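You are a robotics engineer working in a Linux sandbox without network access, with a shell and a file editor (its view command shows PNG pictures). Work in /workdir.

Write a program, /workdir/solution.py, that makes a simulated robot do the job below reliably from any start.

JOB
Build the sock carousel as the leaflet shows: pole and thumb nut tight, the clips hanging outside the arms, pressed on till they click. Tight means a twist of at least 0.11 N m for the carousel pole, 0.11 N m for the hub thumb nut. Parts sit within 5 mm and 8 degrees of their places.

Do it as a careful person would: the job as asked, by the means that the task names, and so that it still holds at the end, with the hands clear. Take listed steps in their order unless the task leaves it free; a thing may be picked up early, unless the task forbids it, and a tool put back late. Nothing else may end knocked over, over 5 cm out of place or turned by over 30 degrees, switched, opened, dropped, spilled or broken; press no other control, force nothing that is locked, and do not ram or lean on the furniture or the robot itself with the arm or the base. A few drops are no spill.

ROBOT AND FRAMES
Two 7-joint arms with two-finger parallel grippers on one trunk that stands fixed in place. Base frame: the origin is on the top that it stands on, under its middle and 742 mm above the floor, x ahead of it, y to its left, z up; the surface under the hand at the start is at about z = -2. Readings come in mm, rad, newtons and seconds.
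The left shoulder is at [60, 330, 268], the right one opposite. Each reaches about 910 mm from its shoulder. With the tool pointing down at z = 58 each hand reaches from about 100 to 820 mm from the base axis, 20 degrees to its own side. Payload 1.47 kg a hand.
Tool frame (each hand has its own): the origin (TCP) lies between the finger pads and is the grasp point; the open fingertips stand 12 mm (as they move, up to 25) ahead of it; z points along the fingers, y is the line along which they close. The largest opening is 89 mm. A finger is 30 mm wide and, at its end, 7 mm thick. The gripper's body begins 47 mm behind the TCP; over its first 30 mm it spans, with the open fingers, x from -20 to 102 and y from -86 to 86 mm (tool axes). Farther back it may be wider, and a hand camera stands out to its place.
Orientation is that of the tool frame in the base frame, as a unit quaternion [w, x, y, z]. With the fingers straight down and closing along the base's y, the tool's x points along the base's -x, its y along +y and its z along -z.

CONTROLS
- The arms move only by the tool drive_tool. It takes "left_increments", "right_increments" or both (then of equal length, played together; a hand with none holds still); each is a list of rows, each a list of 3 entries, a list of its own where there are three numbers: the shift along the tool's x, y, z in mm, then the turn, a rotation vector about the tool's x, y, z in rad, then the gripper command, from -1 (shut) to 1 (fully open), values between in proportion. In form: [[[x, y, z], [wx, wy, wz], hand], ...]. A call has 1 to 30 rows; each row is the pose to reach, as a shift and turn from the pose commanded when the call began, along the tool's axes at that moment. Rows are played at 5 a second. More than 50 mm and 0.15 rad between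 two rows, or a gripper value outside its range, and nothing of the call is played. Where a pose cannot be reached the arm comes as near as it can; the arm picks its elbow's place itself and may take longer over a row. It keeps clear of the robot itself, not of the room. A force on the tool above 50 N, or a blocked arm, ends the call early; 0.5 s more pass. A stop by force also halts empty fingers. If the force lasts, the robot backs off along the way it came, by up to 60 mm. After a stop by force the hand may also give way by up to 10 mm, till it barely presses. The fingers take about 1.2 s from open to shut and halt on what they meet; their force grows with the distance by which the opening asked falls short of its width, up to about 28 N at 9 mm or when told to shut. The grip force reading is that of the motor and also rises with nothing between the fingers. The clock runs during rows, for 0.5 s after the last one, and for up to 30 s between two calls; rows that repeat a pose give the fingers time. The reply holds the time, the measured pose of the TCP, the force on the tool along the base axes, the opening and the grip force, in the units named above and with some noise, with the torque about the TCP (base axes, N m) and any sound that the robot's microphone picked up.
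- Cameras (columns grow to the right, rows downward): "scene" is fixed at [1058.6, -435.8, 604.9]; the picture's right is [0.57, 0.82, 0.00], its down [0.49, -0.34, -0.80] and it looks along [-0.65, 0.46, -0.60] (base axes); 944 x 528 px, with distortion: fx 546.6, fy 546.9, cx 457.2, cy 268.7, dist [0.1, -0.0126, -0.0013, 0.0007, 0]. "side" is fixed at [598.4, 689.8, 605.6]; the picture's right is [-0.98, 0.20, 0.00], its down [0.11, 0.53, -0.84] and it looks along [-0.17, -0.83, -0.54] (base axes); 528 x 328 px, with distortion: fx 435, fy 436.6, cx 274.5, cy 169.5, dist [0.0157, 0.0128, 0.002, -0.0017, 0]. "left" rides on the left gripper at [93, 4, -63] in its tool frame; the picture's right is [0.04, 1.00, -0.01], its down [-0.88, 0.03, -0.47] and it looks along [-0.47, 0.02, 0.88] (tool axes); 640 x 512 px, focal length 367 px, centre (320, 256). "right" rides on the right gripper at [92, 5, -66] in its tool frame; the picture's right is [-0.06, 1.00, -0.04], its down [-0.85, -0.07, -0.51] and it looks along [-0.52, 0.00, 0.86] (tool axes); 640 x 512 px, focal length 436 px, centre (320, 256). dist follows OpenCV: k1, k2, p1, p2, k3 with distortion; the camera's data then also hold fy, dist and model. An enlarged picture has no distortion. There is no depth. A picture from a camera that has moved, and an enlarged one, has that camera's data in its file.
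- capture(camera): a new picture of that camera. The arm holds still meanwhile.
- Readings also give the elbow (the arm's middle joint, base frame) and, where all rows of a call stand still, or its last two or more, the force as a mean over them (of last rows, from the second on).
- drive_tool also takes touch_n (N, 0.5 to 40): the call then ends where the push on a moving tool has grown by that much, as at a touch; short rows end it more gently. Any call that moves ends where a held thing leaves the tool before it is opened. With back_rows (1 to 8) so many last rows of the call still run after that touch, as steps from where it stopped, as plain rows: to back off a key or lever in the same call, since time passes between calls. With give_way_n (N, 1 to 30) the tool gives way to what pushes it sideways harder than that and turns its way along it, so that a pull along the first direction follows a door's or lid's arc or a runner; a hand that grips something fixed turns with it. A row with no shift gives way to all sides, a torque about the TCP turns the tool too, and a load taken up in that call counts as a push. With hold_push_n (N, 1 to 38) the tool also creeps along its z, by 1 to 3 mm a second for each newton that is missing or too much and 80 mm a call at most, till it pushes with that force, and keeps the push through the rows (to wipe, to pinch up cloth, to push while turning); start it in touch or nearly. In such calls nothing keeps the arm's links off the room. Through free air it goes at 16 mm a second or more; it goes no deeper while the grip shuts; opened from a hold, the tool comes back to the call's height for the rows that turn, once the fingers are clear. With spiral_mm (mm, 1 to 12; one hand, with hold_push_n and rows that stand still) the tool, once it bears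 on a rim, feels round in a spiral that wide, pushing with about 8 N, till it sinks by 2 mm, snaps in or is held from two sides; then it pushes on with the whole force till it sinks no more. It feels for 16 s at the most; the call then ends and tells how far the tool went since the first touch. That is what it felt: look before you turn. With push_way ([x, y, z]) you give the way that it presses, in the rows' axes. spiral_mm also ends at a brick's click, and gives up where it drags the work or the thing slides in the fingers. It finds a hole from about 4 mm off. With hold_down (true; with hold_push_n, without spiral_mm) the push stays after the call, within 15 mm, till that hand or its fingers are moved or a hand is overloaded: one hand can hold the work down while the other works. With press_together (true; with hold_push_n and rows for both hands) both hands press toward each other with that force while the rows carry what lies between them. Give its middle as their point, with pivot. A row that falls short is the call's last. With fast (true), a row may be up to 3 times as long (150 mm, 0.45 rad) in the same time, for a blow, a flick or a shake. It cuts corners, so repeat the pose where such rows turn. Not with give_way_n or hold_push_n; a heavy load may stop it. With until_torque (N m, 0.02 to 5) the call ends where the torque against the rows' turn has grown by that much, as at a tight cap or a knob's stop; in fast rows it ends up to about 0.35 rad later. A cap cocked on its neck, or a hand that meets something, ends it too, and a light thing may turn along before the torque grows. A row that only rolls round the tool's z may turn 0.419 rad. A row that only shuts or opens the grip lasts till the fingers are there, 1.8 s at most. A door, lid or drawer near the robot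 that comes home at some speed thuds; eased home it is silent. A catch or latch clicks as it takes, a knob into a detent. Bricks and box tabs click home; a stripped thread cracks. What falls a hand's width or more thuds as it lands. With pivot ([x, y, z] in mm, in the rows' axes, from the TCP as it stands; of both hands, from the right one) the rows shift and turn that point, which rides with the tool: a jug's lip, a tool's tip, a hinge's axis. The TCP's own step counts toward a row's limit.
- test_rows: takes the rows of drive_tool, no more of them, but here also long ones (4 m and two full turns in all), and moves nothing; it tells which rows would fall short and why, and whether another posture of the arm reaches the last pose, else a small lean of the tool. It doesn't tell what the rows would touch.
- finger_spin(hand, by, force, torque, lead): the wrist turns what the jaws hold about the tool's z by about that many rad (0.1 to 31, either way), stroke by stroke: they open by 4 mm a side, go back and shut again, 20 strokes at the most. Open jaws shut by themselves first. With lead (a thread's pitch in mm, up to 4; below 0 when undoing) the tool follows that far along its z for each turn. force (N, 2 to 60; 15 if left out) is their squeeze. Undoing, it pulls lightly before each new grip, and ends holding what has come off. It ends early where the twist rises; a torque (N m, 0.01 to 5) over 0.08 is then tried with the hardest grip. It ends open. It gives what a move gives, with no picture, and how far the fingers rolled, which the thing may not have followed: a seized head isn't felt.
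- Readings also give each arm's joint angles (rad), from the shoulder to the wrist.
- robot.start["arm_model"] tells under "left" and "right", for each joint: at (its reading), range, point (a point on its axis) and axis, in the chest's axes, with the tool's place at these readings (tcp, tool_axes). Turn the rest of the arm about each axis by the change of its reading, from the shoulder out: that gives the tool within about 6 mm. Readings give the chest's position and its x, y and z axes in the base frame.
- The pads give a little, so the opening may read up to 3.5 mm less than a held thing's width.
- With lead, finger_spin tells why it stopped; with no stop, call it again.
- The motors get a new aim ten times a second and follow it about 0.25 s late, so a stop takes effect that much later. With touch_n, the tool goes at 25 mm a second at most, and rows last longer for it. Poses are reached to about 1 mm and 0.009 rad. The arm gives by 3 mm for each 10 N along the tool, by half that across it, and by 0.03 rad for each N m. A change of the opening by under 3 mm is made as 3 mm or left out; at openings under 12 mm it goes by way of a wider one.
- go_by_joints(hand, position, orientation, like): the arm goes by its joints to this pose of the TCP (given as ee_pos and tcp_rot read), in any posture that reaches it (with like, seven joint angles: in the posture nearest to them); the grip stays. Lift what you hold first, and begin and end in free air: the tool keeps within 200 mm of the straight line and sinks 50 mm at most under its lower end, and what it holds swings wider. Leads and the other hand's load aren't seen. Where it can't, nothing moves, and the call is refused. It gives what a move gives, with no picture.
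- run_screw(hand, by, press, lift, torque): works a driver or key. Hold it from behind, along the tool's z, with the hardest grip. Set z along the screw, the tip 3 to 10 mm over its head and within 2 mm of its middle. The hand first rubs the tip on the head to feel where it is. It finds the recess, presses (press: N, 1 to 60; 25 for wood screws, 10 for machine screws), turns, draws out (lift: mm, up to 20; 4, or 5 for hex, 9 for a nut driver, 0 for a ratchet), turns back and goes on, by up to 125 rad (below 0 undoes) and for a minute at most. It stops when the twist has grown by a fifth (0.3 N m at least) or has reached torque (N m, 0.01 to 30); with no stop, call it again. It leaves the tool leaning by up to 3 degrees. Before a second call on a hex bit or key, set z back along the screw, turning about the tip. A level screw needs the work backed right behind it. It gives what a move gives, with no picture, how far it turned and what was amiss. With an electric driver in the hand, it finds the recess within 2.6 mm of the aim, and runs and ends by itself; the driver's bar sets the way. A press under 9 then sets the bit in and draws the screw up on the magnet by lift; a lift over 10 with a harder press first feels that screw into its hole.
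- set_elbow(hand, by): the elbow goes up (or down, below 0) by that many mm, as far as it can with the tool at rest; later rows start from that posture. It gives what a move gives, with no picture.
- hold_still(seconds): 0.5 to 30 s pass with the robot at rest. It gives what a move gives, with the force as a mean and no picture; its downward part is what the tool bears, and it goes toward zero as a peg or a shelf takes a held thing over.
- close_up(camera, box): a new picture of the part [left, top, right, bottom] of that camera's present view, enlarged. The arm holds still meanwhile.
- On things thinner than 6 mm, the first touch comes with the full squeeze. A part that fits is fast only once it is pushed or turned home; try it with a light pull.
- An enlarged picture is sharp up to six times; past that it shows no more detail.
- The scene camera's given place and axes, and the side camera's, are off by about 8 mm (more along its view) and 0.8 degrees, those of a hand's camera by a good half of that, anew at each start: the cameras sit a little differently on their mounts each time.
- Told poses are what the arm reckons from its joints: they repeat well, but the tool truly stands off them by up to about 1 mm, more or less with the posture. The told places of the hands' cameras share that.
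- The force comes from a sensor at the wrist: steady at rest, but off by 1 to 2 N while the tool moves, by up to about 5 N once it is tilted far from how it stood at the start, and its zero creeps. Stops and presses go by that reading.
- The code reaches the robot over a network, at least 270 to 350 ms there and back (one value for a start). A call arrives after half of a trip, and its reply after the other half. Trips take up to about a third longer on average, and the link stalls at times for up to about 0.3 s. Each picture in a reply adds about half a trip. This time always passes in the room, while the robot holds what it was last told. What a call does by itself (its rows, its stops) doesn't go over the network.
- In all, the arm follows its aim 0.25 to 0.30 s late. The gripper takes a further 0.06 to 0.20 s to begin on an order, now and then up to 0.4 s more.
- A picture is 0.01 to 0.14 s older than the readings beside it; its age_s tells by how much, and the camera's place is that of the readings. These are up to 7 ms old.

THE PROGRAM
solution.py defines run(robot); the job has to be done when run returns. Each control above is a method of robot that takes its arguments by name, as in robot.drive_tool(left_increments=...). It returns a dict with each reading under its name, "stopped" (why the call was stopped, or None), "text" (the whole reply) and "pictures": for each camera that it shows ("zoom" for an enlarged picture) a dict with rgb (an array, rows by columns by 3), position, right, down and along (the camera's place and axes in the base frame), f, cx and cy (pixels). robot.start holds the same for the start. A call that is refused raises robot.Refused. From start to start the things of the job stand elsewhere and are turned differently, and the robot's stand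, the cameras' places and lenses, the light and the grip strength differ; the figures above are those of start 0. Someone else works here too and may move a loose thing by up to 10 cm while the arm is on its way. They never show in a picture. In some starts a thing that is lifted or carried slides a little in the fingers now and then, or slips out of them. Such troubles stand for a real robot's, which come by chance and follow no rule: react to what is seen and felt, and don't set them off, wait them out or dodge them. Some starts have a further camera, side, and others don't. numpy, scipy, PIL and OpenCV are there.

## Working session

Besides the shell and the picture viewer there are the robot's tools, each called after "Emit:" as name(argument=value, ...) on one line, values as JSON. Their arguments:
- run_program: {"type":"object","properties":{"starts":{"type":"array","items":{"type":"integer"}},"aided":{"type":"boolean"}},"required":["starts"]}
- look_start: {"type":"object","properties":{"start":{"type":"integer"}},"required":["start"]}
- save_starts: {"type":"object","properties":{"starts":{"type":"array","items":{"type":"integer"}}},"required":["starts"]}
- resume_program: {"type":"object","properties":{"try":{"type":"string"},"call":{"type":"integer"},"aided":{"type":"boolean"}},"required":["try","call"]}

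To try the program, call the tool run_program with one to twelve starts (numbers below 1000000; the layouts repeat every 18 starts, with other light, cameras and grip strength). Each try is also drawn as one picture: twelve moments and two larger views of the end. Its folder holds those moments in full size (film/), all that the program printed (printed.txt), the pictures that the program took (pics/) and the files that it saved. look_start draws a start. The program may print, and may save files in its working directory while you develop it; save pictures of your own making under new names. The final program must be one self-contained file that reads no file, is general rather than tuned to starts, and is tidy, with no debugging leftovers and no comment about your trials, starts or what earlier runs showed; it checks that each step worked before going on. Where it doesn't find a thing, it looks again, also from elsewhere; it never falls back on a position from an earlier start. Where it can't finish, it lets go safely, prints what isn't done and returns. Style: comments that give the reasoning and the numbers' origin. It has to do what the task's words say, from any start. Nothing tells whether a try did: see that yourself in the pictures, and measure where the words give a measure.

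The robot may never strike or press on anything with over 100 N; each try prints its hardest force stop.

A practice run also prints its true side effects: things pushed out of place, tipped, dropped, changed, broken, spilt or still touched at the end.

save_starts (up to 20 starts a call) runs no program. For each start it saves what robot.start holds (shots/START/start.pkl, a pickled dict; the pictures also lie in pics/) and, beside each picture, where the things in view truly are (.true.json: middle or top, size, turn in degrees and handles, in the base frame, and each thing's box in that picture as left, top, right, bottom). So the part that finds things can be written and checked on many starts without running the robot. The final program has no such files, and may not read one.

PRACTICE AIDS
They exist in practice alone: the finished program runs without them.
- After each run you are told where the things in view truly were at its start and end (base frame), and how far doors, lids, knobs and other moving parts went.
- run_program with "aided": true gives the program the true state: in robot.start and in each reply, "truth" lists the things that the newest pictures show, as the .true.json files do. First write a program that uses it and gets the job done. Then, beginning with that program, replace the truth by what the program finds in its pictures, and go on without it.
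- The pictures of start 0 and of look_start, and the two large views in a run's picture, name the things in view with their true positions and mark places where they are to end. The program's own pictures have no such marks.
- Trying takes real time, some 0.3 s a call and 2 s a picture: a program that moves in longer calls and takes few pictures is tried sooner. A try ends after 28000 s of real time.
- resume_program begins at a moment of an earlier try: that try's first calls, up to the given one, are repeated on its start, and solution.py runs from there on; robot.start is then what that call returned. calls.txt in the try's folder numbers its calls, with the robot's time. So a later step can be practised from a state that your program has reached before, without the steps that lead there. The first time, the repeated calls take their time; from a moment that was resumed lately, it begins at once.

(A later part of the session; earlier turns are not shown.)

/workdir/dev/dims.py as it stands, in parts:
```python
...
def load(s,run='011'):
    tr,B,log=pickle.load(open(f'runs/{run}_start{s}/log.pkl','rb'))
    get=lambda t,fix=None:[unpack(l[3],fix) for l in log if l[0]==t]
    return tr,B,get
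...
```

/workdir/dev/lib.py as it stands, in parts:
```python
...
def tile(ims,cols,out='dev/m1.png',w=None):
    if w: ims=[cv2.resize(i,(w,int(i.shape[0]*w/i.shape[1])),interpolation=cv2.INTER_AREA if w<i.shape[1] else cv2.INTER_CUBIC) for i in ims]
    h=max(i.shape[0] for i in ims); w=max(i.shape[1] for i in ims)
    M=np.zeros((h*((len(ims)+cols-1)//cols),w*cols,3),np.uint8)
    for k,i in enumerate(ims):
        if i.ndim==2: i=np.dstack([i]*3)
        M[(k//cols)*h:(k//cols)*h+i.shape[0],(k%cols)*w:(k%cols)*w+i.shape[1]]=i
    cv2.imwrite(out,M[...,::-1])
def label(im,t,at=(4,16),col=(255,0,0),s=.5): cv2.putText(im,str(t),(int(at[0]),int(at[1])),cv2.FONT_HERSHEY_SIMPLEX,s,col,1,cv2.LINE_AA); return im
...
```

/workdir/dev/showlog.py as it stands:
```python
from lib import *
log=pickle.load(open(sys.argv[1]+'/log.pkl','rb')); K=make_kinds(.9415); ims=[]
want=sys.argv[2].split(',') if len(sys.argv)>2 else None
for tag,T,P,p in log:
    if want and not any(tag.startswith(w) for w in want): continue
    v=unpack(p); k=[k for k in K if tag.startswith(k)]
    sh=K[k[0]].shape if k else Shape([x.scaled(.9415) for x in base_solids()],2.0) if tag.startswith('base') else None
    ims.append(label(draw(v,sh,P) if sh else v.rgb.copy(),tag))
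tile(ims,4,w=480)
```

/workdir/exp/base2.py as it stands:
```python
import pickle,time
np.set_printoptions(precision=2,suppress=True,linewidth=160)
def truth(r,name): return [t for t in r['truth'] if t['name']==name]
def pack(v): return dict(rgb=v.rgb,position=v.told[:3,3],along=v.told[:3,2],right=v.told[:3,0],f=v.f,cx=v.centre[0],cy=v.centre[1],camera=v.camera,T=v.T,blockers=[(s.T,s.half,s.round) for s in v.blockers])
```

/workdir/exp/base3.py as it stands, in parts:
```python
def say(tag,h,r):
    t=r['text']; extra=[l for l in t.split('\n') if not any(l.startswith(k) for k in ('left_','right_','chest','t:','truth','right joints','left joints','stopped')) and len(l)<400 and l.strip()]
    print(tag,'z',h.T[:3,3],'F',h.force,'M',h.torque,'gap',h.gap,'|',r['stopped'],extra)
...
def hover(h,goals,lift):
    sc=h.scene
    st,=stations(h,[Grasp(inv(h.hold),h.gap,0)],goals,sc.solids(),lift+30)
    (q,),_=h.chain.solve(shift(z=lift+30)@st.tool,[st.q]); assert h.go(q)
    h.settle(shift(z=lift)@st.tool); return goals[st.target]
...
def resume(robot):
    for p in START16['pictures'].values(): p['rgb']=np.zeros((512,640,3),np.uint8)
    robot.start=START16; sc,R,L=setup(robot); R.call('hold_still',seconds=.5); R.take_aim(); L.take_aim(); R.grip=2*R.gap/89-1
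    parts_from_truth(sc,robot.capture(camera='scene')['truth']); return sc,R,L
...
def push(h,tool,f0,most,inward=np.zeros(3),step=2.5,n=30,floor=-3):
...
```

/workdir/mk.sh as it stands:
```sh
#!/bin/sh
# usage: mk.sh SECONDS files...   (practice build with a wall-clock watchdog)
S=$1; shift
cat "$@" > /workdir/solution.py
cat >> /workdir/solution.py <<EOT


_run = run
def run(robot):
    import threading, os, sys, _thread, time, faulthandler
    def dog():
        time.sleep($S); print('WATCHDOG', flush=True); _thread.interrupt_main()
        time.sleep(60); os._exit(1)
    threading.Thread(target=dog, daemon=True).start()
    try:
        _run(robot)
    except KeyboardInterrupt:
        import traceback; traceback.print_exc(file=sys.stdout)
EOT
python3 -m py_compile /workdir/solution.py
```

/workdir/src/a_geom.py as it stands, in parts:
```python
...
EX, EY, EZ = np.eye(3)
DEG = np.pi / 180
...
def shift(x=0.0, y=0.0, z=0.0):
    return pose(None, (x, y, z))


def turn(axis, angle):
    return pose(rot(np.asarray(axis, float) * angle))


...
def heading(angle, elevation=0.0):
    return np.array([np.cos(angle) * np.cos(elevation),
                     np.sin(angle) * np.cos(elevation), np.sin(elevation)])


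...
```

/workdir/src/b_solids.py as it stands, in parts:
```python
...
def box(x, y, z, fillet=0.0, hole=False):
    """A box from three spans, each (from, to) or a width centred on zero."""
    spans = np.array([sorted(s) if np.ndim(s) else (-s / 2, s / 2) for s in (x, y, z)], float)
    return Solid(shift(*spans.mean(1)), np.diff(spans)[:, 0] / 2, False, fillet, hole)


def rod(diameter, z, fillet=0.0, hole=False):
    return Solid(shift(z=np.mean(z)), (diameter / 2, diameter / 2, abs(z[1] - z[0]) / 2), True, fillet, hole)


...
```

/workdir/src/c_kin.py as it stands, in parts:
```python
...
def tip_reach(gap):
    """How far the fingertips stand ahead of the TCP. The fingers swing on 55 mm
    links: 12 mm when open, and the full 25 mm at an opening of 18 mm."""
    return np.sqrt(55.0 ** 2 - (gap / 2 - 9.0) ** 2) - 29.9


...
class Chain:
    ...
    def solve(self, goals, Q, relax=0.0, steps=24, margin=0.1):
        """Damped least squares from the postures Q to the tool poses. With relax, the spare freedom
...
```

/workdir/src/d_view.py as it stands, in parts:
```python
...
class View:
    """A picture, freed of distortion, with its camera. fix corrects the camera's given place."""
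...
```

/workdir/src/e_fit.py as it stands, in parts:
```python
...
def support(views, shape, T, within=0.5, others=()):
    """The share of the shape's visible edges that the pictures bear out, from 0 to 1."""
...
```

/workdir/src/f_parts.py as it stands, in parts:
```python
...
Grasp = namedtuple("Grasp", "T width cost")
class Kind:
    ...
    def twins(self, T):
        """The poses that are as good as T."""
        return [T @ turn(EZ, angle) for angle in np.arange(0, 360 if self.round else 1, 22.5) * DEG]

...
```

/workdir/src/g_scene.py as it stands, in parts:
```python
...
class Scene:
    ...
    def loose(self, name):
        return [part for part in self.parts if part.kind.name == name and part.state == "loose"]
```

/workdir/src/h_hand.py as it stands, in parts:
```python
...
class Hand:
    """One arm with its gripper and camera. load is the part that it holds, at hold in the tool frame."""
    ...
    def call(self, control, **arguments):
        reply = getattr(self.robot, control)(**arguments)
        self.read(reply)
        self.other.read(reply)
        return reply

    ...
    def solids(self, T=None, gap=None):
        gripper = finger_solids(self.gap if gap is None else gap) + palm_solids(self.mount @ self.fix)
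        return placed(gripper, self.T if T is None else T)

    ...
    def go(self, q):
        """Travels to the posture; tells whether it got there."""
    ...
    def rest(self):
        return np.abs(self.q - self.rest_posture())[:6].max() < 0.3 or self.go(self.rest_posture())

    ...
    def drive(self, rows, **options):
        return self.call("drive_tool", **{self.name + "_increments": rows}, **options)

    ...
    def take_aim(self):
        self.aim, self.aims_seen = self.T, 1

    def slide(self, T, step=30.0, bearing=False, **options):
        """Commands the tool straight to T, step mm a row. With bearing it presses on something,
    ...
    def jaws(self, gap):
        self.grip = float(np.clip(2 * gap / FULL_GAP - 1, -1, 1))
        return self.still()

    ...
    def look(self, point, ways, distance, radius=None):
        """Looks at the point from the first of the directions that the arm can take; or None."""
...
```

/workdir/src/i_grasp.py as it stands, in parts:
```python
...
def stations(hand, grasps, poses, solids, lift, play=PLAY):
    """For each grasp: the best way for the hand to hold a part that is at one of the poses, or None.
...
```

Emit:
resume_program(try="019_start16", call=594, aided=true)

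```text
start 16: the program ran to its end; ended at 1258 s after 62 calls; force stops 0; side effects: none; picture: runs/020_start16/film.png
truly, at the start (base frame, mm): arm hub middle [395.0, -293.0, 15.0], turned -82.0 degrees; hub cover middle [391.0, -178.0, 12.0], turned 99.0 degrees; carousel arm middle [320.0, -380.0, 12.0], turned -178.0 degrees; carousel arm middle [136.0, -153.0, 1.0], turned -80.0 degrees; carousel arm middle [234.0, -87.0, 5.0], turned 84.0 degrees; carousel arm middle [285.0, -241.0, 24.0], turned -174.0 degrees; carousel arm middle [289.0, -210.0, 24.0], turned 178.0 degrees; carousel arm middle [302.0, -171.0, 24.0], turned -7.0 degrees; carousel pole middle [728.0, -128.0, 22.0], turned 96.0 degrees; hub thumb nut middle [504.0, -132.0, 13.0], turned -76.0 degrees; sock clip middle [654.0, -284.0, 35.0], turned -84.0 degrees; sock clip middle [683.0, -293.0, 34.0], turned -94.0 degrees; sock clip middle [725.0, -276.0, 35.0], turned -84.0 degrees; sock clip middle [758.0, -283.0, 34.0], turned -88.0 degrees; sock clip middle [796.0, -269.0, 35.0], turned -84.0 degrees; sock clip middle [831.0, -265.0, 35.0], turned -84.0 degrees
truly, at the end (base frame, mm): arm hub middle [521.0, -248.0, 200.0], turned -153.0 degrees; hub cover middle [521.0, -248.0, 224.0], turned 2.0 degrees; carousel arm middle [320.0, -380.0, 12.0], turned -178.0 degrees; carousel arm middle [136.0, -153.0, 1.0], turned -80.0 degrees; carousel arm middle [234.0, -87.0, 5.0], turned 84.0 degrees; carousel arm middle [467.0, -275.0, 210.0], turned -153.0 degrees; carousel arm middle [470.0, -216.0, 210.0], turned 148.0 degrees; carousel arm middle [569.0, -282.0, 210.0], turned -36.0 degrees; carousel pole middle [520.0, -248.0, 135.0], turned 4.0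 degrees; hub thumb nut middle [520.0, -248.0, 237.0], turned 60.0 degrees; sock clip middle [654.0, -284.0, 35.0], turned -84.0 degrees; sock clip middle [430.0, -191.0, 204.0], turned 146.0 degrees; sock clip middle [425.0, -296.0, 203.0], turned -155.0 degrees; sock clip middle [758.0, -283.0, 34.0], turned -88.0 degrees; sock clip middle [796.0, -269.0, 35.0], turned -84.0 degrees; sock clip middle [831.0, -265.0, 35.0], turned -84.0 degrees
spin z [ 520.5 -248.6  261.2] F [0.  0.  0.2] M [ 0.02  0.   -0.02] gap 41.8 | the twist at the wrist rose to the torque asked for ['fingers rolled: 10.786', 'strokes: 6']
   TRUE [([520.0, -248.0, 237.0], 66.0, 0)]
   TRUE [([520.0, -248.0, 135.0], 4.0, 0)]
   TRUE [([467.0, -275.0, 210.0], -154.0, 0), ([470.0, -216.0, 210.0], 149.0, 0), ([569.0, -282.0, 210.0], -36.0, 0)]
spin again z [ 520.4 -248.6  261.1] F [-0.1 -0.1  0.2] M [ 0.03  0.   -0.01] gap 41.8 | the twist at the wrist rose to the torque asked for ['fingers rolled: 0.017', 'strokes: 2']
   TRUE [([520.0, -248.0, 237.0], 60.0, 0)]
   TRUE [([520.0, -248.0, 135.0], 5.0, 0)]
meas clip 2 [ 435.01 -197.12  208.94] [-0.01 -0.03  1.  ] 0.34
   [ 0.39  1.52 10.17] [-0.6  0.7  2.3]  
   [0.39 1.72 9.97] [-2.1  0.3  5.9]  
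   [0.49 1.92 9.77] [-3.9 -0.2  9.3]  
   [0.29 1.92 9.47] [-2.   0.5 11.6]  
   [0.29 2.02 9.37] [-2.3  0.6 13.2]  
   [0.59 2.32 9.07] [-3.9 -0.1 16.7]  
   [0.39 1.92 7.97] [-4.2  1.2 18.4] {'heard': 'snap'} 
  unl [0.49 1.92 8.97] [-0.1  0.   2. ]
   TRUE [([430.0, -191.0, 203.0], 146.0, 0), ([424.0, -295.0, 205.0], -156.0, 0)]
   TRUE [([520.0, -248.0, 135.0], 4.0, 0)]
meas clip 1 [ 435.62 -195.62  208.92] [-0.01 -0.    1.  ] 0.49
meas clip 2 [ 432.29 -291.08  210.25] [ 0.01 -0.    1.  ] 0.41
   [ 0.01 -0.42  7.15] [-1.3 -0.5  2.9]  
   [ 0.21 -0.52  6.85] [-3.1 -1.7  5.4]  
   [ 0.01 -0.92  6.05] [-2.6 -1.2  8.1]  
   [ 0.01 -1.22  5.65] [-3.3 -1.3  9.8]  
   [-0.49 -1.52  5.15] [-3.2 -1.9 12.7]  
   [-0.49 -1.62  4.65] [-3.9 -2.  14.6]  
   [-0.19 -1.42  3.75] [-5.3 -2.3 16.8] {'heard': 'snap'} 
  unl [ 0.11 -1.82  5.25] [-1.3 -0.2  3.4]
   TRUE [([430.0, -191.0, 204.0], 146.0, 0), ([425.0, -296.0, 203.0], -155.0, 1)]
   TRUE [([520.0, -248.0, 135.0], 4.0, 0)]
meas clip 2 [ 434.33 -296.53  208.68] [-0.03  0.03  1.  ] 0.35
```

```bash
cd /workdir && head -c 1200 runs/020_start16/printed.txt; python3 dev/showlog.py runs/020_start16
```

```text
spin z [ 520.5 -248.6  261.2] F [0.  0.  0.2] M [ 0.02  0.   -0.02] gap 41.8 | the twist at the wrist rose to the torque asked for ['fingers rolled: 10.786', 'strokes: 6']
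   TRUE [([520.0, -248.0, 237.0], 66.0, 0)]
   TRUE [([520.0, -248.0, 135.0], 4.0, 0)]
   TRUE [([467.0, -275.0, 210.0], -154.0, 0), ([470.0, -216.0, 210.0], 149.0, 0), ([569.0, -282.0, 210.0], -36.0, 0)]
spin again z [ 520.4 -248.6  261.1] F [-0.1 -0.1  0.2] M [ 0.03  0.   -0.01] gap 41.8 | the twist at the wrist rose to the torque asked for ['fingers rolled: 0.017', 'strokes: 2']
   TRUE [([520.0, -248.0, 237.0], 60.0, 0)]
   TRUE [([520.0, -248.0, 135.0], 5.0, 0)]
meas clip 2 [ 435.01 -197.12  208.94] [-0.01 -0.03  1.  ] 0.34
   [ 0.39  1.52 10.17] [-0.6  0.7  2.3]  
   [0.39 1.72 9.97] [-2.1  0.3  5.9]  
   [0.49 1.92 9.77] [-3.9 -0.2  9.3]  
   [0.29 1.92 9.47] [-2.   0.5 11.6]  
   [0.29 2.02 9.37] [-2.3  0.6 13.2]  
   [0.59 2.32 9.07] [-3.9 -0.1 16.7]  
   [0.39 1.92 7.97] [-4.2  1.2 18.4] {'heard': 'snap'} 
  unl [0.49 1.92 8.97] [-0.1  0.   2. ]
   TRUE [([430.0, -191.0, 203.0], 146.0, 0), ([424.0, -295.0, 205.0], -156.0, 0)]
   TRUE [([520.0, -248.0, 135.0], 4.0, 0)]
meas clip 1 [ 435.62 -195.62  208.9
```

```bash
cd /workdir && cp dev/m1.png dev/clipside.png
cat > exp/e13.py <<'E'
def run(robot):
    sc,R,L=resume(robot); s=sc.scale
    pole=sc.loose('pole')[0]; pole.state='fitted'; pole.T=shift(520.5,-247.8,30.65)
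    nut=sc.loose('nut')[0]; nut.T=shift(520.6,-248,232)
    st,=stations(R,[Grasp(shift(z=6*s+tip_reach(28))@turn(EX,np.pi),28,0)],nut.kind.twins(nut.T),sc.solids([nut]),60)
    R.jaws(38); (q,),_=R.chain.solve(st.tool@shift(z=-50),[st.q]); assert R.go(q); R.slide(st.tool@shift(z=-15)); R.slide(st.tool)
    def yaws():
        t=robot.capture(camera='scene'); return [truth(t,n)[0]['yaw'] for n in ('hub thumb nut','carousel pole')]
    def roll(d,n):
        R.take_aim(); R.jaws(0); print('roll',d,yaws())
        for k in range(n):
            r=R.drive([[[0,0,0],[0,0,d],-1]]); print('%.2f'%R.torque[2],r.get('heard',''),yaws() if k%4==3 else '',end=' ')
        print(); R.jaws(38)
    for tq in (.16,.13):
        r=R.call('finger_spin',hand='right',by=25,force=20,torque=tq,lead=1.25); say('spin',R,r); roll(-.02,16)
    roll(.04,28)
    for tq in (.2,.3):
        r=R.call('finger_spin',hand='right',by=1,force=20,torque=tq,lead=1.25); say('spin',R,r); print(yaws())
    roll(-.02,12)
E
./mk.sh 1200 src/*_*.py exp/base2.py exp/base3.py exp/e13.py
```

```text
(no output)
```

Emit:
resume_program(try="019_start16", call=594, aided=true)

```text
start 16: the program ran to its end; ended at 1314 s after 114 calls; force stops 0; side effects: none; picture: runs/021_start16/film.png
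truly, at the start (base frame, mm): arm hub middle [395.0, -293.0, 15.0], turned -82.0 degrees; hub cover middle [391.0, -178.0, 12.0], turned 99.0 degrees; carousel arm middle [320.0, -380.0, 12.0], turned -178.0 degrees; carousel arm middle [136.0, -153.0, 1.0], turned -80.0 degrees; carousel arm middle [234.0, -87.0, 5.0], turned 84.0 degrees; carousel arm middle [285.0, -241.0, 24.0], turned -174.0 degrees; carousel arm middle [289.0, -210.0, 24.0], turned 178.0 degrees; carousel arm middle [302.0, -171.0, 24.0], turned -7.0 degrees; carousel pole middle [728.0, -128.0, 22.0], turned 96.0 degrees; hub thumb nut middle [504.0, -132.0, 13.0], turned -76.0 degrees; sock clip middle [654.0, -284.0, 35.0], turned -84.0 degrees; sock clip middle [683.0, -293.0, 34.0], turned -94.0 degrees; sock clip middle [725.0, -276.0, 35.0], turned -84.0 degrees; sock clip middle [758.0, -283.0, 34.0], turned -88.0 degrees; sock clip middle [796.0, -269.0, 35.0], turned -84.0 degrees; sock clip middle [831.0, -265.0, 35.0], turned -84.0 degrees
truly, at the end (base frame, mm): arm hub middle [520.0, -247.0, 200.0], turned -161.0 degrees; hub cover middle [520.0, -247.0, 224.0], turned -6.0 degrees; carousel arm middle [320.0, -380.0, 12.0], turned -178.0 degrees; carousel arm middle [136.0, -153.0, 1.0], turned -80.0 degrees; carousel arm middle [234.0, -87.0, 5.0], turned 84.0 degrees; carousel arm middle [464.0, -266.0, 210.0], turned -162.0 degrees; carousel arm middle [474.0, -209.0, 210.0], turned 141.0 degrees; carousel arm middle [564.0, -287.0, 210.0], turned -44.0 degrees; carousel pole middle [520.0, -247.0, 135.0], turned -4.0 degrees; hub thumb nut middle [520.0, -247.0, 237.0], turned 31.0 degrees; sock clip middle [654.0, -284.0, 35.0], turned -84.0 degrees; sock clip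 middle [438.0, -178.0, 205.0], turned 136.0 degrees; sock clip middle [419.0, -280.0, 205.0], turned -165.0 degrees; sock clip middle [758.0, -283.0, 34.0], turned -88.0 degrees; sock clip middle [796.0, -269.0, 35.0], turned -84.0 degrees; sock clip middle [831.0, -265.0, 35.0], turned -84.0 degrees
spin z [ 520.5 -247.9  260. ] F [-0.1  0.3  0.3] M [-0.02  0.   -0.01] gap 41.8 | the twist at the wrist rose to the torque asked for ['fingers rolled: 10.786', 'strokes: 6']
roll -0.02 [67.0, 4.0]
-0.12   -0.14   -0.13   -0.12  [72.0, 4.0] -0.12   -0.11   -0.10   -0.02  [76.0, 4.0] -0.10   -0.11   -0.10   -0.11  [81.0, 4.0] -0.07   -0.07   -0.06   -0.06  [85.0, 4.0] 
spin z [ 520.7 -247.6  259.9] F [-0.2  0.   0.3] M [ 0.01 -0.01 -0.01] gap 41.8 | the twist at the wrist rose to the torque asked for ['fingers rolled: 0.035', 'strokes: 2']
roll -0.02 [73.0, 4.0]
-0.10   -0.10   -0.11   -0.09  [77.0, 4.0] -0.12   -0.10   -0.08   -0.10  [82.0, 4.0] -0.08   -0.06   -0.06   -0.07  [87.0, 4.0] -0.05   -0.06   -0.05   -0.04  [91.0, 4.0] 
roll 0.04 [91.0, 4.0]
0.06   0.06   0.07   0.08  [82.0, 4.0] 0.09   0.12   0.12   0.14  [73.0, 4.0] 0.16   0.16   0.17   0.19  [64.0, 4.0] 0.20   0.20   0.25   0.24  [56.0, 4.0] 0.28   0.28   0.30   0.28  [48.0, 4.0] 0.28   0.31   0.32   0.35  [40.0, 4.0] 0.37   0.33   0.37   0.38  [32.0, 1.0] 
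spin z [ 520.8 -247.5  259.5] F [0.1 0.  0.3] M [0.02 0.03 0.  ] gap 41.8 | the twist at the wrist rose to the torque asked for ['fingers rolled: 0.017', 'strokes: 2']
[27.0, -3.0]
spin z [ 520.7 -247.2  259.4] F [ 0.3  0.  -0.4] M [0.02 0.06 0.  ] gap 41.8 | the twist at the wrist rose to the torque asked for ['fingers rolled: 0.035', 'strokes: 2']
[19.0, -11.0]
roll -0.02 [19.0, -11.0]
-0.19   -0.14   -0.14   -0.14  [23.0, -8.0] -0.11   -0.16   -0.14   -0.20  [27.0, -6.0] -0.18   -0.17   -0.19   -0.13  [31.0, -4.0]
```

View /workdir/dev/clipside.png

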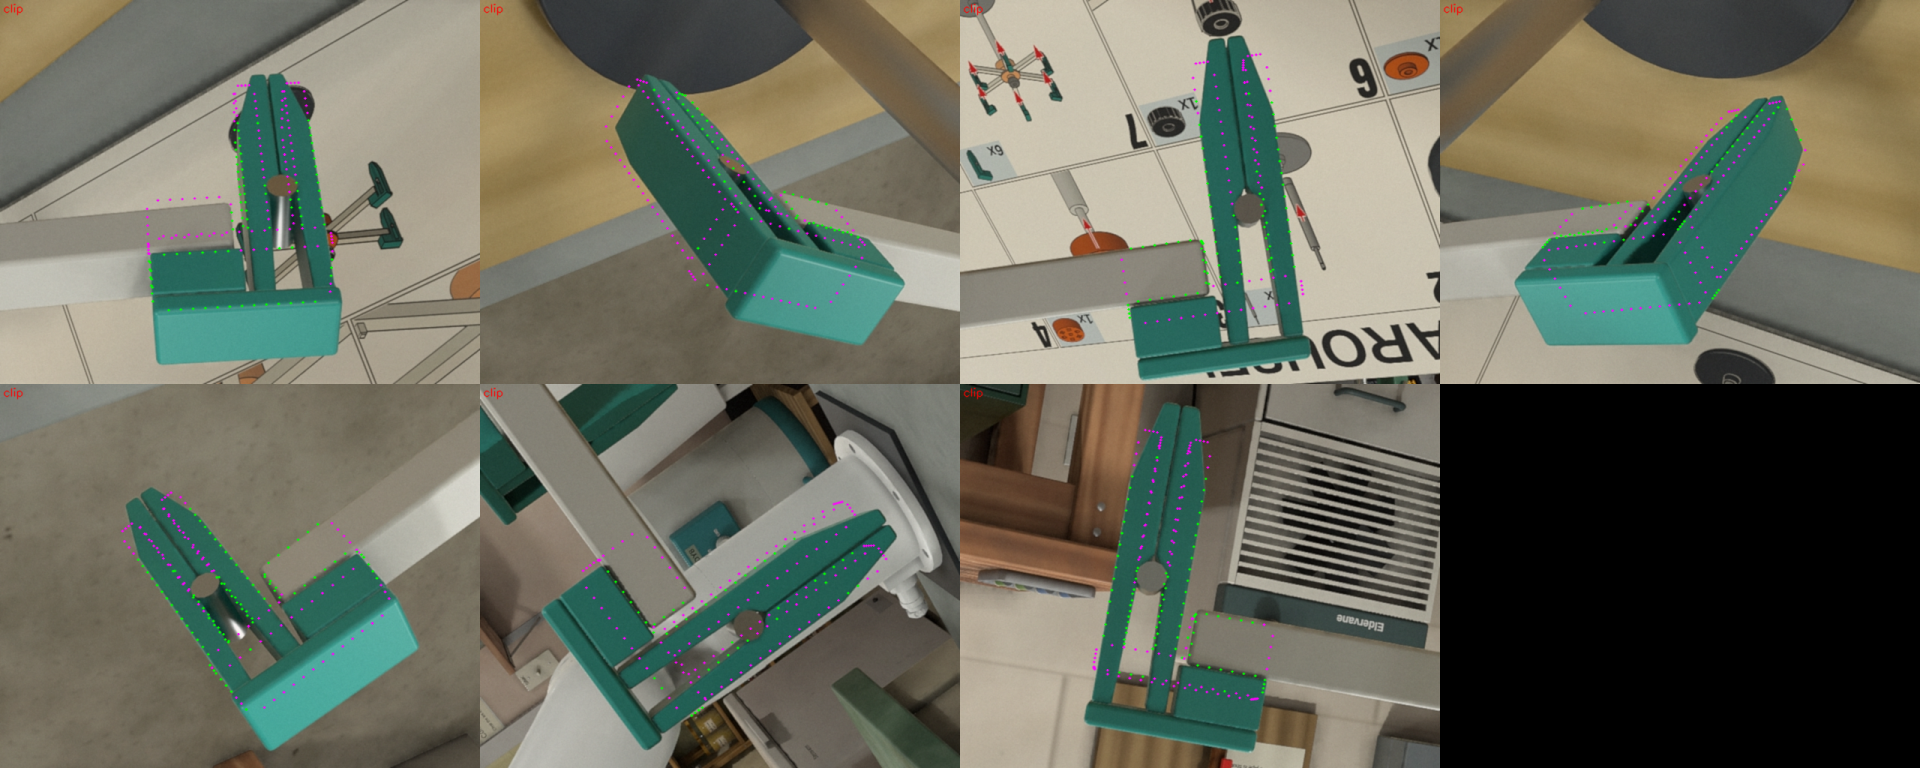

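```bash
cd /workdir
cat > exp/e14.py <<'E'
def run(robot):
    sc=Scene(); sc.fixtures=[box(4000,4000,(-200,5)),rod(120,(-50,1200)),box((170,2000),4000,(0,280))]
    R=Hand(robot,'right',sc); L=Hand(robot,'left',sc); R.other=L; L.other=R
    p=truth(robot.start,'carousel pole'); log=[]
    print(L.rest(),end=' ')
    for X,az,el,d in (((500,-350),150,75,580),((480,-30),240,70,580),((300,-250),0,72,560),((700,-200),200,60,600),((300,150),290,62,600),((450,-550),100,68,560)):
        v=R.look(np.array([*X,0.]),[heading(az*DEG,el*DEG)],d); print(v is not None,end=' ')
        if v: log.append(('over',R.T,R.q,pack(v)))
    R.rest(); tr={}
    for cam in ('scene','side'):
        if cam in robot.start['pictures']:
            r=robot.capture(camera=cam); log.append((cam,R.T,R.q,pack(View(r['pictures'][cam],cam))))
            for t in r['truth']+robot.start['truth']: tr[t['name'],tuple(np.round(np.array(t['centre'])/6))]=t
    pickle.dump((list(tr.values()),None,log),open('log.pkl','wb'))
E
./mk.sh 300 src/*_*.py exp/base2.py exp/e14.py
```

```text
(no output)
```

Emit:
run_program(starts=[18,22,23,25,28,31], aided=true)

```text
start 18: the program ran to its end; ended at 26 s after 16 calls; force stops 0; side effects: none; picture: runs/022_start18/film.png
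truly, at the start (base frame, mm): arm hub middle [549.0, -47.0, 18.0], turned -86.0 degrees; hub cover middle [489.0, -119.0, 14.0], turned -138.0 degrees; carousel arm middle [711.0, -226.0, 12.0], turned -165.0 degrees; carousel arm middle [545.0, -132.0, 14.0], turned 53.0 degrees; carousel arm middle [561.0, -324.0, 7.0], turned 29.0 degrees; carousel arm middle [618.0, -166.0, 27.0], turned -32.0 degrees; carousel arm middle [598.0, -188.0, 27.0], turned -30.0 degrees; carousel arm middle [510.0, -207.0, 20.0], turned 150.0 degrees; carousel pole middle [185.0, 26.0, 25.0], turned -122.0 degrees; hub thumb nut middle [380.0, -134.0, 16.0], turned 55.0 degrees; sock clip middle [362.0, 113.0, 37.0], turned 46.0 degrees; sock clip middle [327.0, 136.0, 36.0], turned 58.0 degrees; sock clip middle [284.0, 145.0, 38.0], turned 58.0 degrees; sock clip middle [266.0, 171.0, 37.0], turned 55.0 degrees; sock clip middle [221.0, 184.0, 38.0], turned 58.0 degrees; sock clip middle [190.0, 204.0, 38.0], turned 58.0 degrees
truly, at the end (base frame, mm): arm hub middle [549.0, -47.0, 18.0], turned -86.0 degrees; hub cover middle [489.0, -119.0, 14.0], turned -138.0 degrees; carousel arm middle [711.0, -226.0, 12.0], turned -165.0 degrees; carousel arm middle [545.0, -132.0, 14.0], turned 53.0 degrees; carousel arm middle [561.0, -324.0, 7.0], turned 29.0 degrees; carousel arm middle [618.0, -166.0, 27.0], turned -32.0 degrees; carousel arm middle [598.0, -188.0, 27.0], turned -30.0 degrees; carousel arm middle [510.0, -207.0, 20.0], turned 150.0 degrees; carousel pole middle [185.0, 26.0, 25.0], turned -122.0 degrees; hub thumb nut middle [380.0, -134.0, 16.0], turned 55.0 degrees; sock clip middle [362.0, 113.0, 37.0], turned 46.0 degrees; sock clip middle [327.0, 136.0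, 36.0], turned 58.0 degrees; sock clip middle [284.0, 145.0, 38.0], turned 58.0 degrees; sock clip middle [266.0, 171.0, 37.0], turned 55.0 degrees; sock clip middle [221.0, 184.0, 38.0], turned 58.0 degrees; sock clip middle [190.0, 204.0, 38.0], turned 58.0 degrees
True True True True True True True

start 22: the program ran to its end; ended at 21 s after 16 calls; force stops 0; side effects: none; picture: runs/022_start22/film.png
truly, at the start (base frame, mm): arm hub middle [404.0, -275.0, 12.0], turned 55.0 degrees; hub cover middle [375.0, -171.0, 8.0], turned 140.0 degrees; carousel arm middle [324.0, -329.0, 8.0], turned -102.0 degrees; carousel arm middle [236.0, -290.0, 21.0], turned -164.0 degrees; carousel arm middle [269.0, -253.0, 21.0], turned -178.0 degrees; carousel arm middle [267.0, -215.0, 21.0], turned 3.0 degrees; carousel arm middle [279.0, -164.0, 21.0], turned -170.0 degrees; carousel arm middle [272.0, -145.0, 8.0], turned -116.0 degrees; carousel pole middle [710.0, -136.0, 17.0], turned -70.0 degrees; hub thumb nut middle [567.0, -105.0, 10.0], turned 166.0 degrees; sock clip middle [628.0, -301.0, 29.0], turned -111.0 degrees; sock clip middle [669.0, -298.0, 29.0], turned -86.0 degrees; sock clip middle [696.0, -282.0, 31.0], turned -88.0 degrees; sock clip middle [732.0, -281.0, 31.0], turned -88.0 degrees; sock clip middle [767.0, -280.0, 31.0], turned -88.0 degrees; sock clip middle [815.0, -278.0, 31.0], turned -73.0 degrees
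truly, at the end (base frame, mm): arm hub middle [404.0, -275.0, 12.0], turned 55.0 degrees; hub cover middle [375.0, -171.0, 8.0], turned 140.0 degrees; carousel arm middle [324.0, -329.0, 8.0], turned -102.0 degrees; carousel arm middle [236.0, -290.0, 21.0], turned -164.0 degrees; carousel arm middle [269.0, -253.0, 21.0], turned -178.0 degrees; carousel arm middle [267.0, -215.0, 21.0], turned 3.0 degrees; carousel arm middle [279.0, -164.0, 21.0], turned -170.0 degrees; carousel arm middle [272.0, -145.0, 8.0], turned -116.0 degrees; carousel pole middle [710.0, -136.0, 17.0], turned -70.0 degrees; hub thumb nut middle [567.0, -105.0, 10.0], turned 166.0 degrees; sock clip middle [628.0, -301.0, 29.0], turned -111.0 degrees; sock clip middle [669.0, -298.0, 29.0], turned -86.0 degrees; sock clip middle [696.0, -282.0, 31.0], turned -88.0 degrees; sock clip middle [732.0, -281.0, 31.0], turned -88.0 degrees; sock clip middle [767.0, -280.0, 31.0], turned -88.0 degrees; sock clip middle [815.0, -278.0, 31.0], turned -73.0 degrees
True True True True True True True

start 23: the program ran to its end; ended at 22 s after 16 calls; force stops 0; side effects: none; picture: runs/022_start23/film.png
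truly, at the start (base frame, mm): arm hub middle [402.0, -331.0, 17.0], turned 1.0 degrees; hub cover middle [393.0, -222.0, 14.0], turned -162.0 degrees; carousel arm middle [276.0, -373.0, 26.0], turned -173.0 degrees; carousel arm middle [200.0, -303.0, 14.0], turned -85.0 degrees; carousel arm middle [148.0, -259.0, 10.0], turned 74.0 degrees; carousel arm middle [279.0, -280.0, 26.0], turned -4.0 degrees; carousel arm middle [282.0, -243.0, 26.0], turned -4.0 degrees; carousel arm middle [280.0, -183.0, 20.0], turned -141.0 degrees; carousel pole middle [731.0, -244.0, 24.0], turned 86.0 degrees; hub thumb nut middle [662.0, -304.0, 15.0], turned 54.0 degrees; sock clip middle [618.0, -392.0, 36.0], turned -112.0 degrees; sock clip middle [658.0, -401.0, 35.0], turned -73.0 degrees; sock clip middle [703.0, -389.0, 36.0], turned -94.0 degrees; sock clip middle [744.0, -405.0, 35.0], turned -80.0 degrees; sock clip middle [774.0, -393.0, 36.0], turned -94.0 degrees; sock clip middle [809.0, -395.0, 36.0], turned -94.0 degrees
truly, at the end (base frame, mm): arm hub middle [402.0, -331.0, 17.0], turned 1.0 degrees; hub cover middle [393.0, -222.0, 14.0], turned -162.0 degrees; carousel arm middle [276.0, -373.0, 26.0], turned -173.0 degrees; carousel arm middle [200.0, -303.0, 14.0], turned -85.0 degrees; carousel arm middle [148.0, -259.0, 10.0], turned 74.0 degrees; carousel arm middle [279.0, -280.0, 26.0], turned -4.0 degrees; carousel arm middle [282.0, -243.0, 26.0], turned -4.0 degrees; carousel arm middle [280.0, -183.0, 20.0], turned -141.0 degrees; carousel pole middle [731.0, -244.0, 24.0], turned 86.0 degrees; hub thumb nut middle [662.0, -304.0, 15.0], turned 54.0 degrees; sock clip middle [618.0, -392.0, 36.0], turned -112.0 degrees; sock clip middle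 [658.0, -401.0, 35.0], turned -73.0 degrees; sock clip middle [703.0, -389.0, 36.0], turned -94.0 degrees; sock clip middle [744.0, -405.0, 35.0], turned -80.0 degrees; sock clip middle [774.0, -393.0, 36.0], turned -94.0 degrees; sock clip middle [809.0, -395.0, 36.0], turned -94.0 degrees
True True True True True True True

start 25: the program ran to its end; ended at 22 s after 16 calls; force stops 0; side effects: none; picture: runs/022_start25/film.png
truly, at the start (base frame, mm): arm hub middle [582.0, -429.0, 14.0], turned 37.0 degrees; hub cover middle [484.0, -413.0, 10.0], turned 139.0 degrees; carousel arm middle [627.0, -533.0, 8.0], turned -132.0 degrees; carousel arm middle [557.0, -613.0, 10.0], turned 9.0 degrees; carousel arm middle [382.0, -529.0, 3.0], turned 81.0 degrees; carousel arm middle [497.0, -527.0, 23.0], turned -102.0 degrees; carousel arm middle [459.0, -521.0, 23.0], turned -100.0 degrees; carousel arm middle [426.0, -504.0, 23.0], turned -101.0 degrees; carousel pole middle [510.0, -59.0, 20.0], turned 170.0 degrees; hub thumb nut middle [562.0, -136.0, 11.0], turned 56.0 degrees; sock clip middle [651.0, -176.0, 33.0], turned -16.0 degrees; sock clip middle [649.0, -140.0, 33.0], turned -10.0 degrees; sock clip middle [655.0, -104.0, 33.0], turned -10.0 degrees; sock clip middle [672.0, -72.0, 32.0], turned -19.0 degrees; sock clip middle [686.0, -31.0, 31.0], turned -25.0 degrees; sock clip middle [678.0, 11.0, 33.0], turned -23.0 degrees
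truly, at the end (base frame, mm): arm hub middle [582.0, -429.0, 14.0], turned 37.0 degrees; hub cover middle [484.0, -413.0, 10.0], turned 139.0 degrees; carousel arm middle [627.0, -533.0, 8.0], turned -132.0 degrees; carousel arm middle [557.0, -613.0, 10.0], turned 9.0 degrees; carousel arm middle [382.0, -529.0, 3.0], turned 81.0 degrees; carousel arm middle [497.0, -527.0, 23.0], turned -102.0 degrees; carousel arm middle [459.0, -521.0, 23.0], turned -100.0 degrees; carousel arm middle [426.0, -504.0, 23.0], turned -101.0 degrees; carousel pole middle [510.0, -59.0, 20.0], turned 170.0 degrees; hub thumb nut middle [562.0, -136.0, 11.0], turned 56.0 degrees; sock clip middle [651.0, -176.0, 33.0], turned -16.0 degrees; sock clip middle [649.0, -140.0, 33.0], turned -10.0 degrees; sock clip middle [655.0, -104.0, 33.0], turned -10.0 degrees; sock clip middle [672.0, -72.0, 32.0], turned -19.0 degrees; sock clip middle [686.0, -31.0, 31.0], turned -25.0 degrees; sock clip middle [678.0, 11.0, 33.0], turned -23.0 degrees
True True True True True True True

start 28: the program ran to its end; ended at 27 s after 16 calls; force stops 0; side effects: none; picture: runs/022_start28/film.png
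truly, at the start (base frame, mm): arm hub middle [417.0, -365.0, 13.0], turned 68.0 degrees; hub cover middle [300.0, -265.0, 9.0], turned 177.0 degrees; carousel arm middle [190.0, -462.0, 16.0], turned 43.0 degrees; carousel arm middle [264.0, -507.0, 9.0], turned -41.0 degrees; carousel arm middle [342.0, -483.0, 9.0], turned -29.0 degrees; carousel arm middle [268.0, -407.0, 22.0], turned -125.0 degrees; carousel arm middle [242.0, -370.0, 22.0], turned 42.0 degrees; carousel arm middle [198.0, -351.0, 22.0], turned -124.0 degrees; carousel pole middle [479.0, 7.0, 20.0], turned 145.0 degrees; hub thumb nut middle [545.0, -27.0, 11.0], turned -124.0 degrees; sock clip middle [549.0, -155.0, 33.0], turned -35.0 degrees; sock clip middle [575.0, -134.0, 32.0], turned -27.0 degrees; sock clip middle [590.0, -95.0, 33.0], turned -35.0 degrees; sock clip middle [620.0, -65.0, 32.0], turned -19.0 degrees; sock clip middle [644.0, -30.0, 32.0], turned -37.0 degrees; sock clip middle [670.0, -6.0, 32.0], turned -26.0 degrees
truly, at the end (base frame, mm): arm hub middle [417.0, -365.0, 13.0], turned 68.0 degrees; hub cover middle [300.0, -265.0, 9.0], turned 177.0 degrees; carousel arm middle [190.0, -462.0, 16.0], turned 43.0 degrees; carousel arm middle [264.0, -507.0, 9.0], turned -41.0 degrees; carousel arm middle [342.0, -483.0, 9.0], turned -29.0 degrees; carousel arm middle [268.0, -407.0, 22.0], turned -125.0 degrees; carousel arm middle [242.0, -370.0, 22.0], turned 42.0 degrees; carousel arm middle [198.0, -351.0, 22.0], turned -124.0 degrees; carousel pole middle [479.0, 7.0, 20.0], turned 145.0 degrees; hub thumb nut middle [545.0, -27.0, 11.0], turned -124.0 degrees; sock clip middle [549.0, -155.0, 33.0], turned -35.0 degrees; sock clip middle [575.0,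 -134.0, 32.0], turned -27.0 degrees; sock clip middle [590.0, -95.0, 33.0], turned -35.0 degrees; sock clip middle [620.0, -65.0, 32.0], turned -19.0 degrees; sock clip middle [644.0, -30.0, 32.0], turned -37.0 degrees; sock clip middle [670.0, -6.0, 32.0], turned -26.0 degrees
True True True True True True True

start 31: the program ran to its end; ended at 23 s after 16 calls; force stops 0; side effects: none; picture: runs/022_start31/film.png
truly, at the start (base frame, mm): arm hub middle [372.0, -313.0, 15.0], turned -60.0 degrees; hub cover middle [374.0, -157.0, 11.0], turned 83.0 degrees; carousel arm middle [193.0, -238.0, 17.0], turned 177.0 degrees; carousel arm middle [177.0, -313.0, 9.0], turned -62.0 degrees; carousel arm middle [178.0, -140.0, 11.0], turned 104.0 degrees; carousel arm middle [278.0, -215.0, 24.0], turned 169.0 degrees; carousel arm middle [277.0, -179.0, 24.0], turned 171.0 degrees; carousel arm middle [272.0, -142.0, 24.0], turned 173.0 degrees; carousel pole middle [731.0, -146.0, 21.0], turned 90.0 degrees; hub thumb nut middle [905.0, -359.0, 2.0], turned -109.0 degrees; sock clip middle [646.0, -309.0, 34.0], turned -101.0 degrees; sock clip middle [682.0, -307.0, 34.0], turned -97.0 degrees; sock clip middle [722.0, -304.0, 34.0], turned -88.0 degrees; sock clip middle [752.0, -305.0, 34.0], turned -72.0 degrees; sock clip middle [783.0, -314.0, 32.0], turned -90.0 degrees; sock clip middle [835.0, -299.0, 35.0], turned -101.0 degrees
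truly, at the end (base frame, mm): arm hub middle [372.0, -313.0, 15.0], turned -60.0 degrees; hub cover middle [374.0, -157.0, 11.0], turned 83.0 degrees; carousel arm middle [193.0, -238.0, 17.0], turned 177.0 degrees; carousel arm middle [177.0, -313.0, 9.0], turned -62.0 degrees; carousel arm middle [178.0, -140.0, 11.0], turned 104.0 degrees; carousel arm middle [278.0, -215.0, 24.0], turned 169.0 degrees; carousel arm middle [277.0, -179.0, 24.0], turned 171.0 degrees; carousel arm middle [272.0, -142.0, 24.0], turned 173.0 degrees; carousel pole middle [731.0, -146.0, 21.0], turned 90.0 degrees; hub thumb nut middle [905.0, -359.0, 2.0], turned -109.0 degrees; sock clip middle [646.0, -309.0, 34.0], turned -101.0 degrees; sock clip middle [682.0, -307.0, 34.0], turned -97.0 degrees; sock clip middle [722.0, -304.0, 34.0], turned -88.0 degrees; sock clip middle [752.0, -305.0, 34.0], turned -72.0 degrees; sock clip middle [783.0, -314.0, 32.0], turned -90.0 degrees; sock clip middle [835.0, -299.0, 35.0], turned -101.0 degrees
True True True True True True True
```

```bash
cd /workdir; python3 - <<'E'
import sys; sys.path.insert(0,'dev')
from dims import *
ims=[]
for s in (18,22,23,25,28,31):
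    tr,B,get=load(s,'022'); V=get('over'); ims+=[label(v.rgb.copy(),s) for v in V[:2]]
tile(ims,4,w=480)
E
```

```text
(no output)
```

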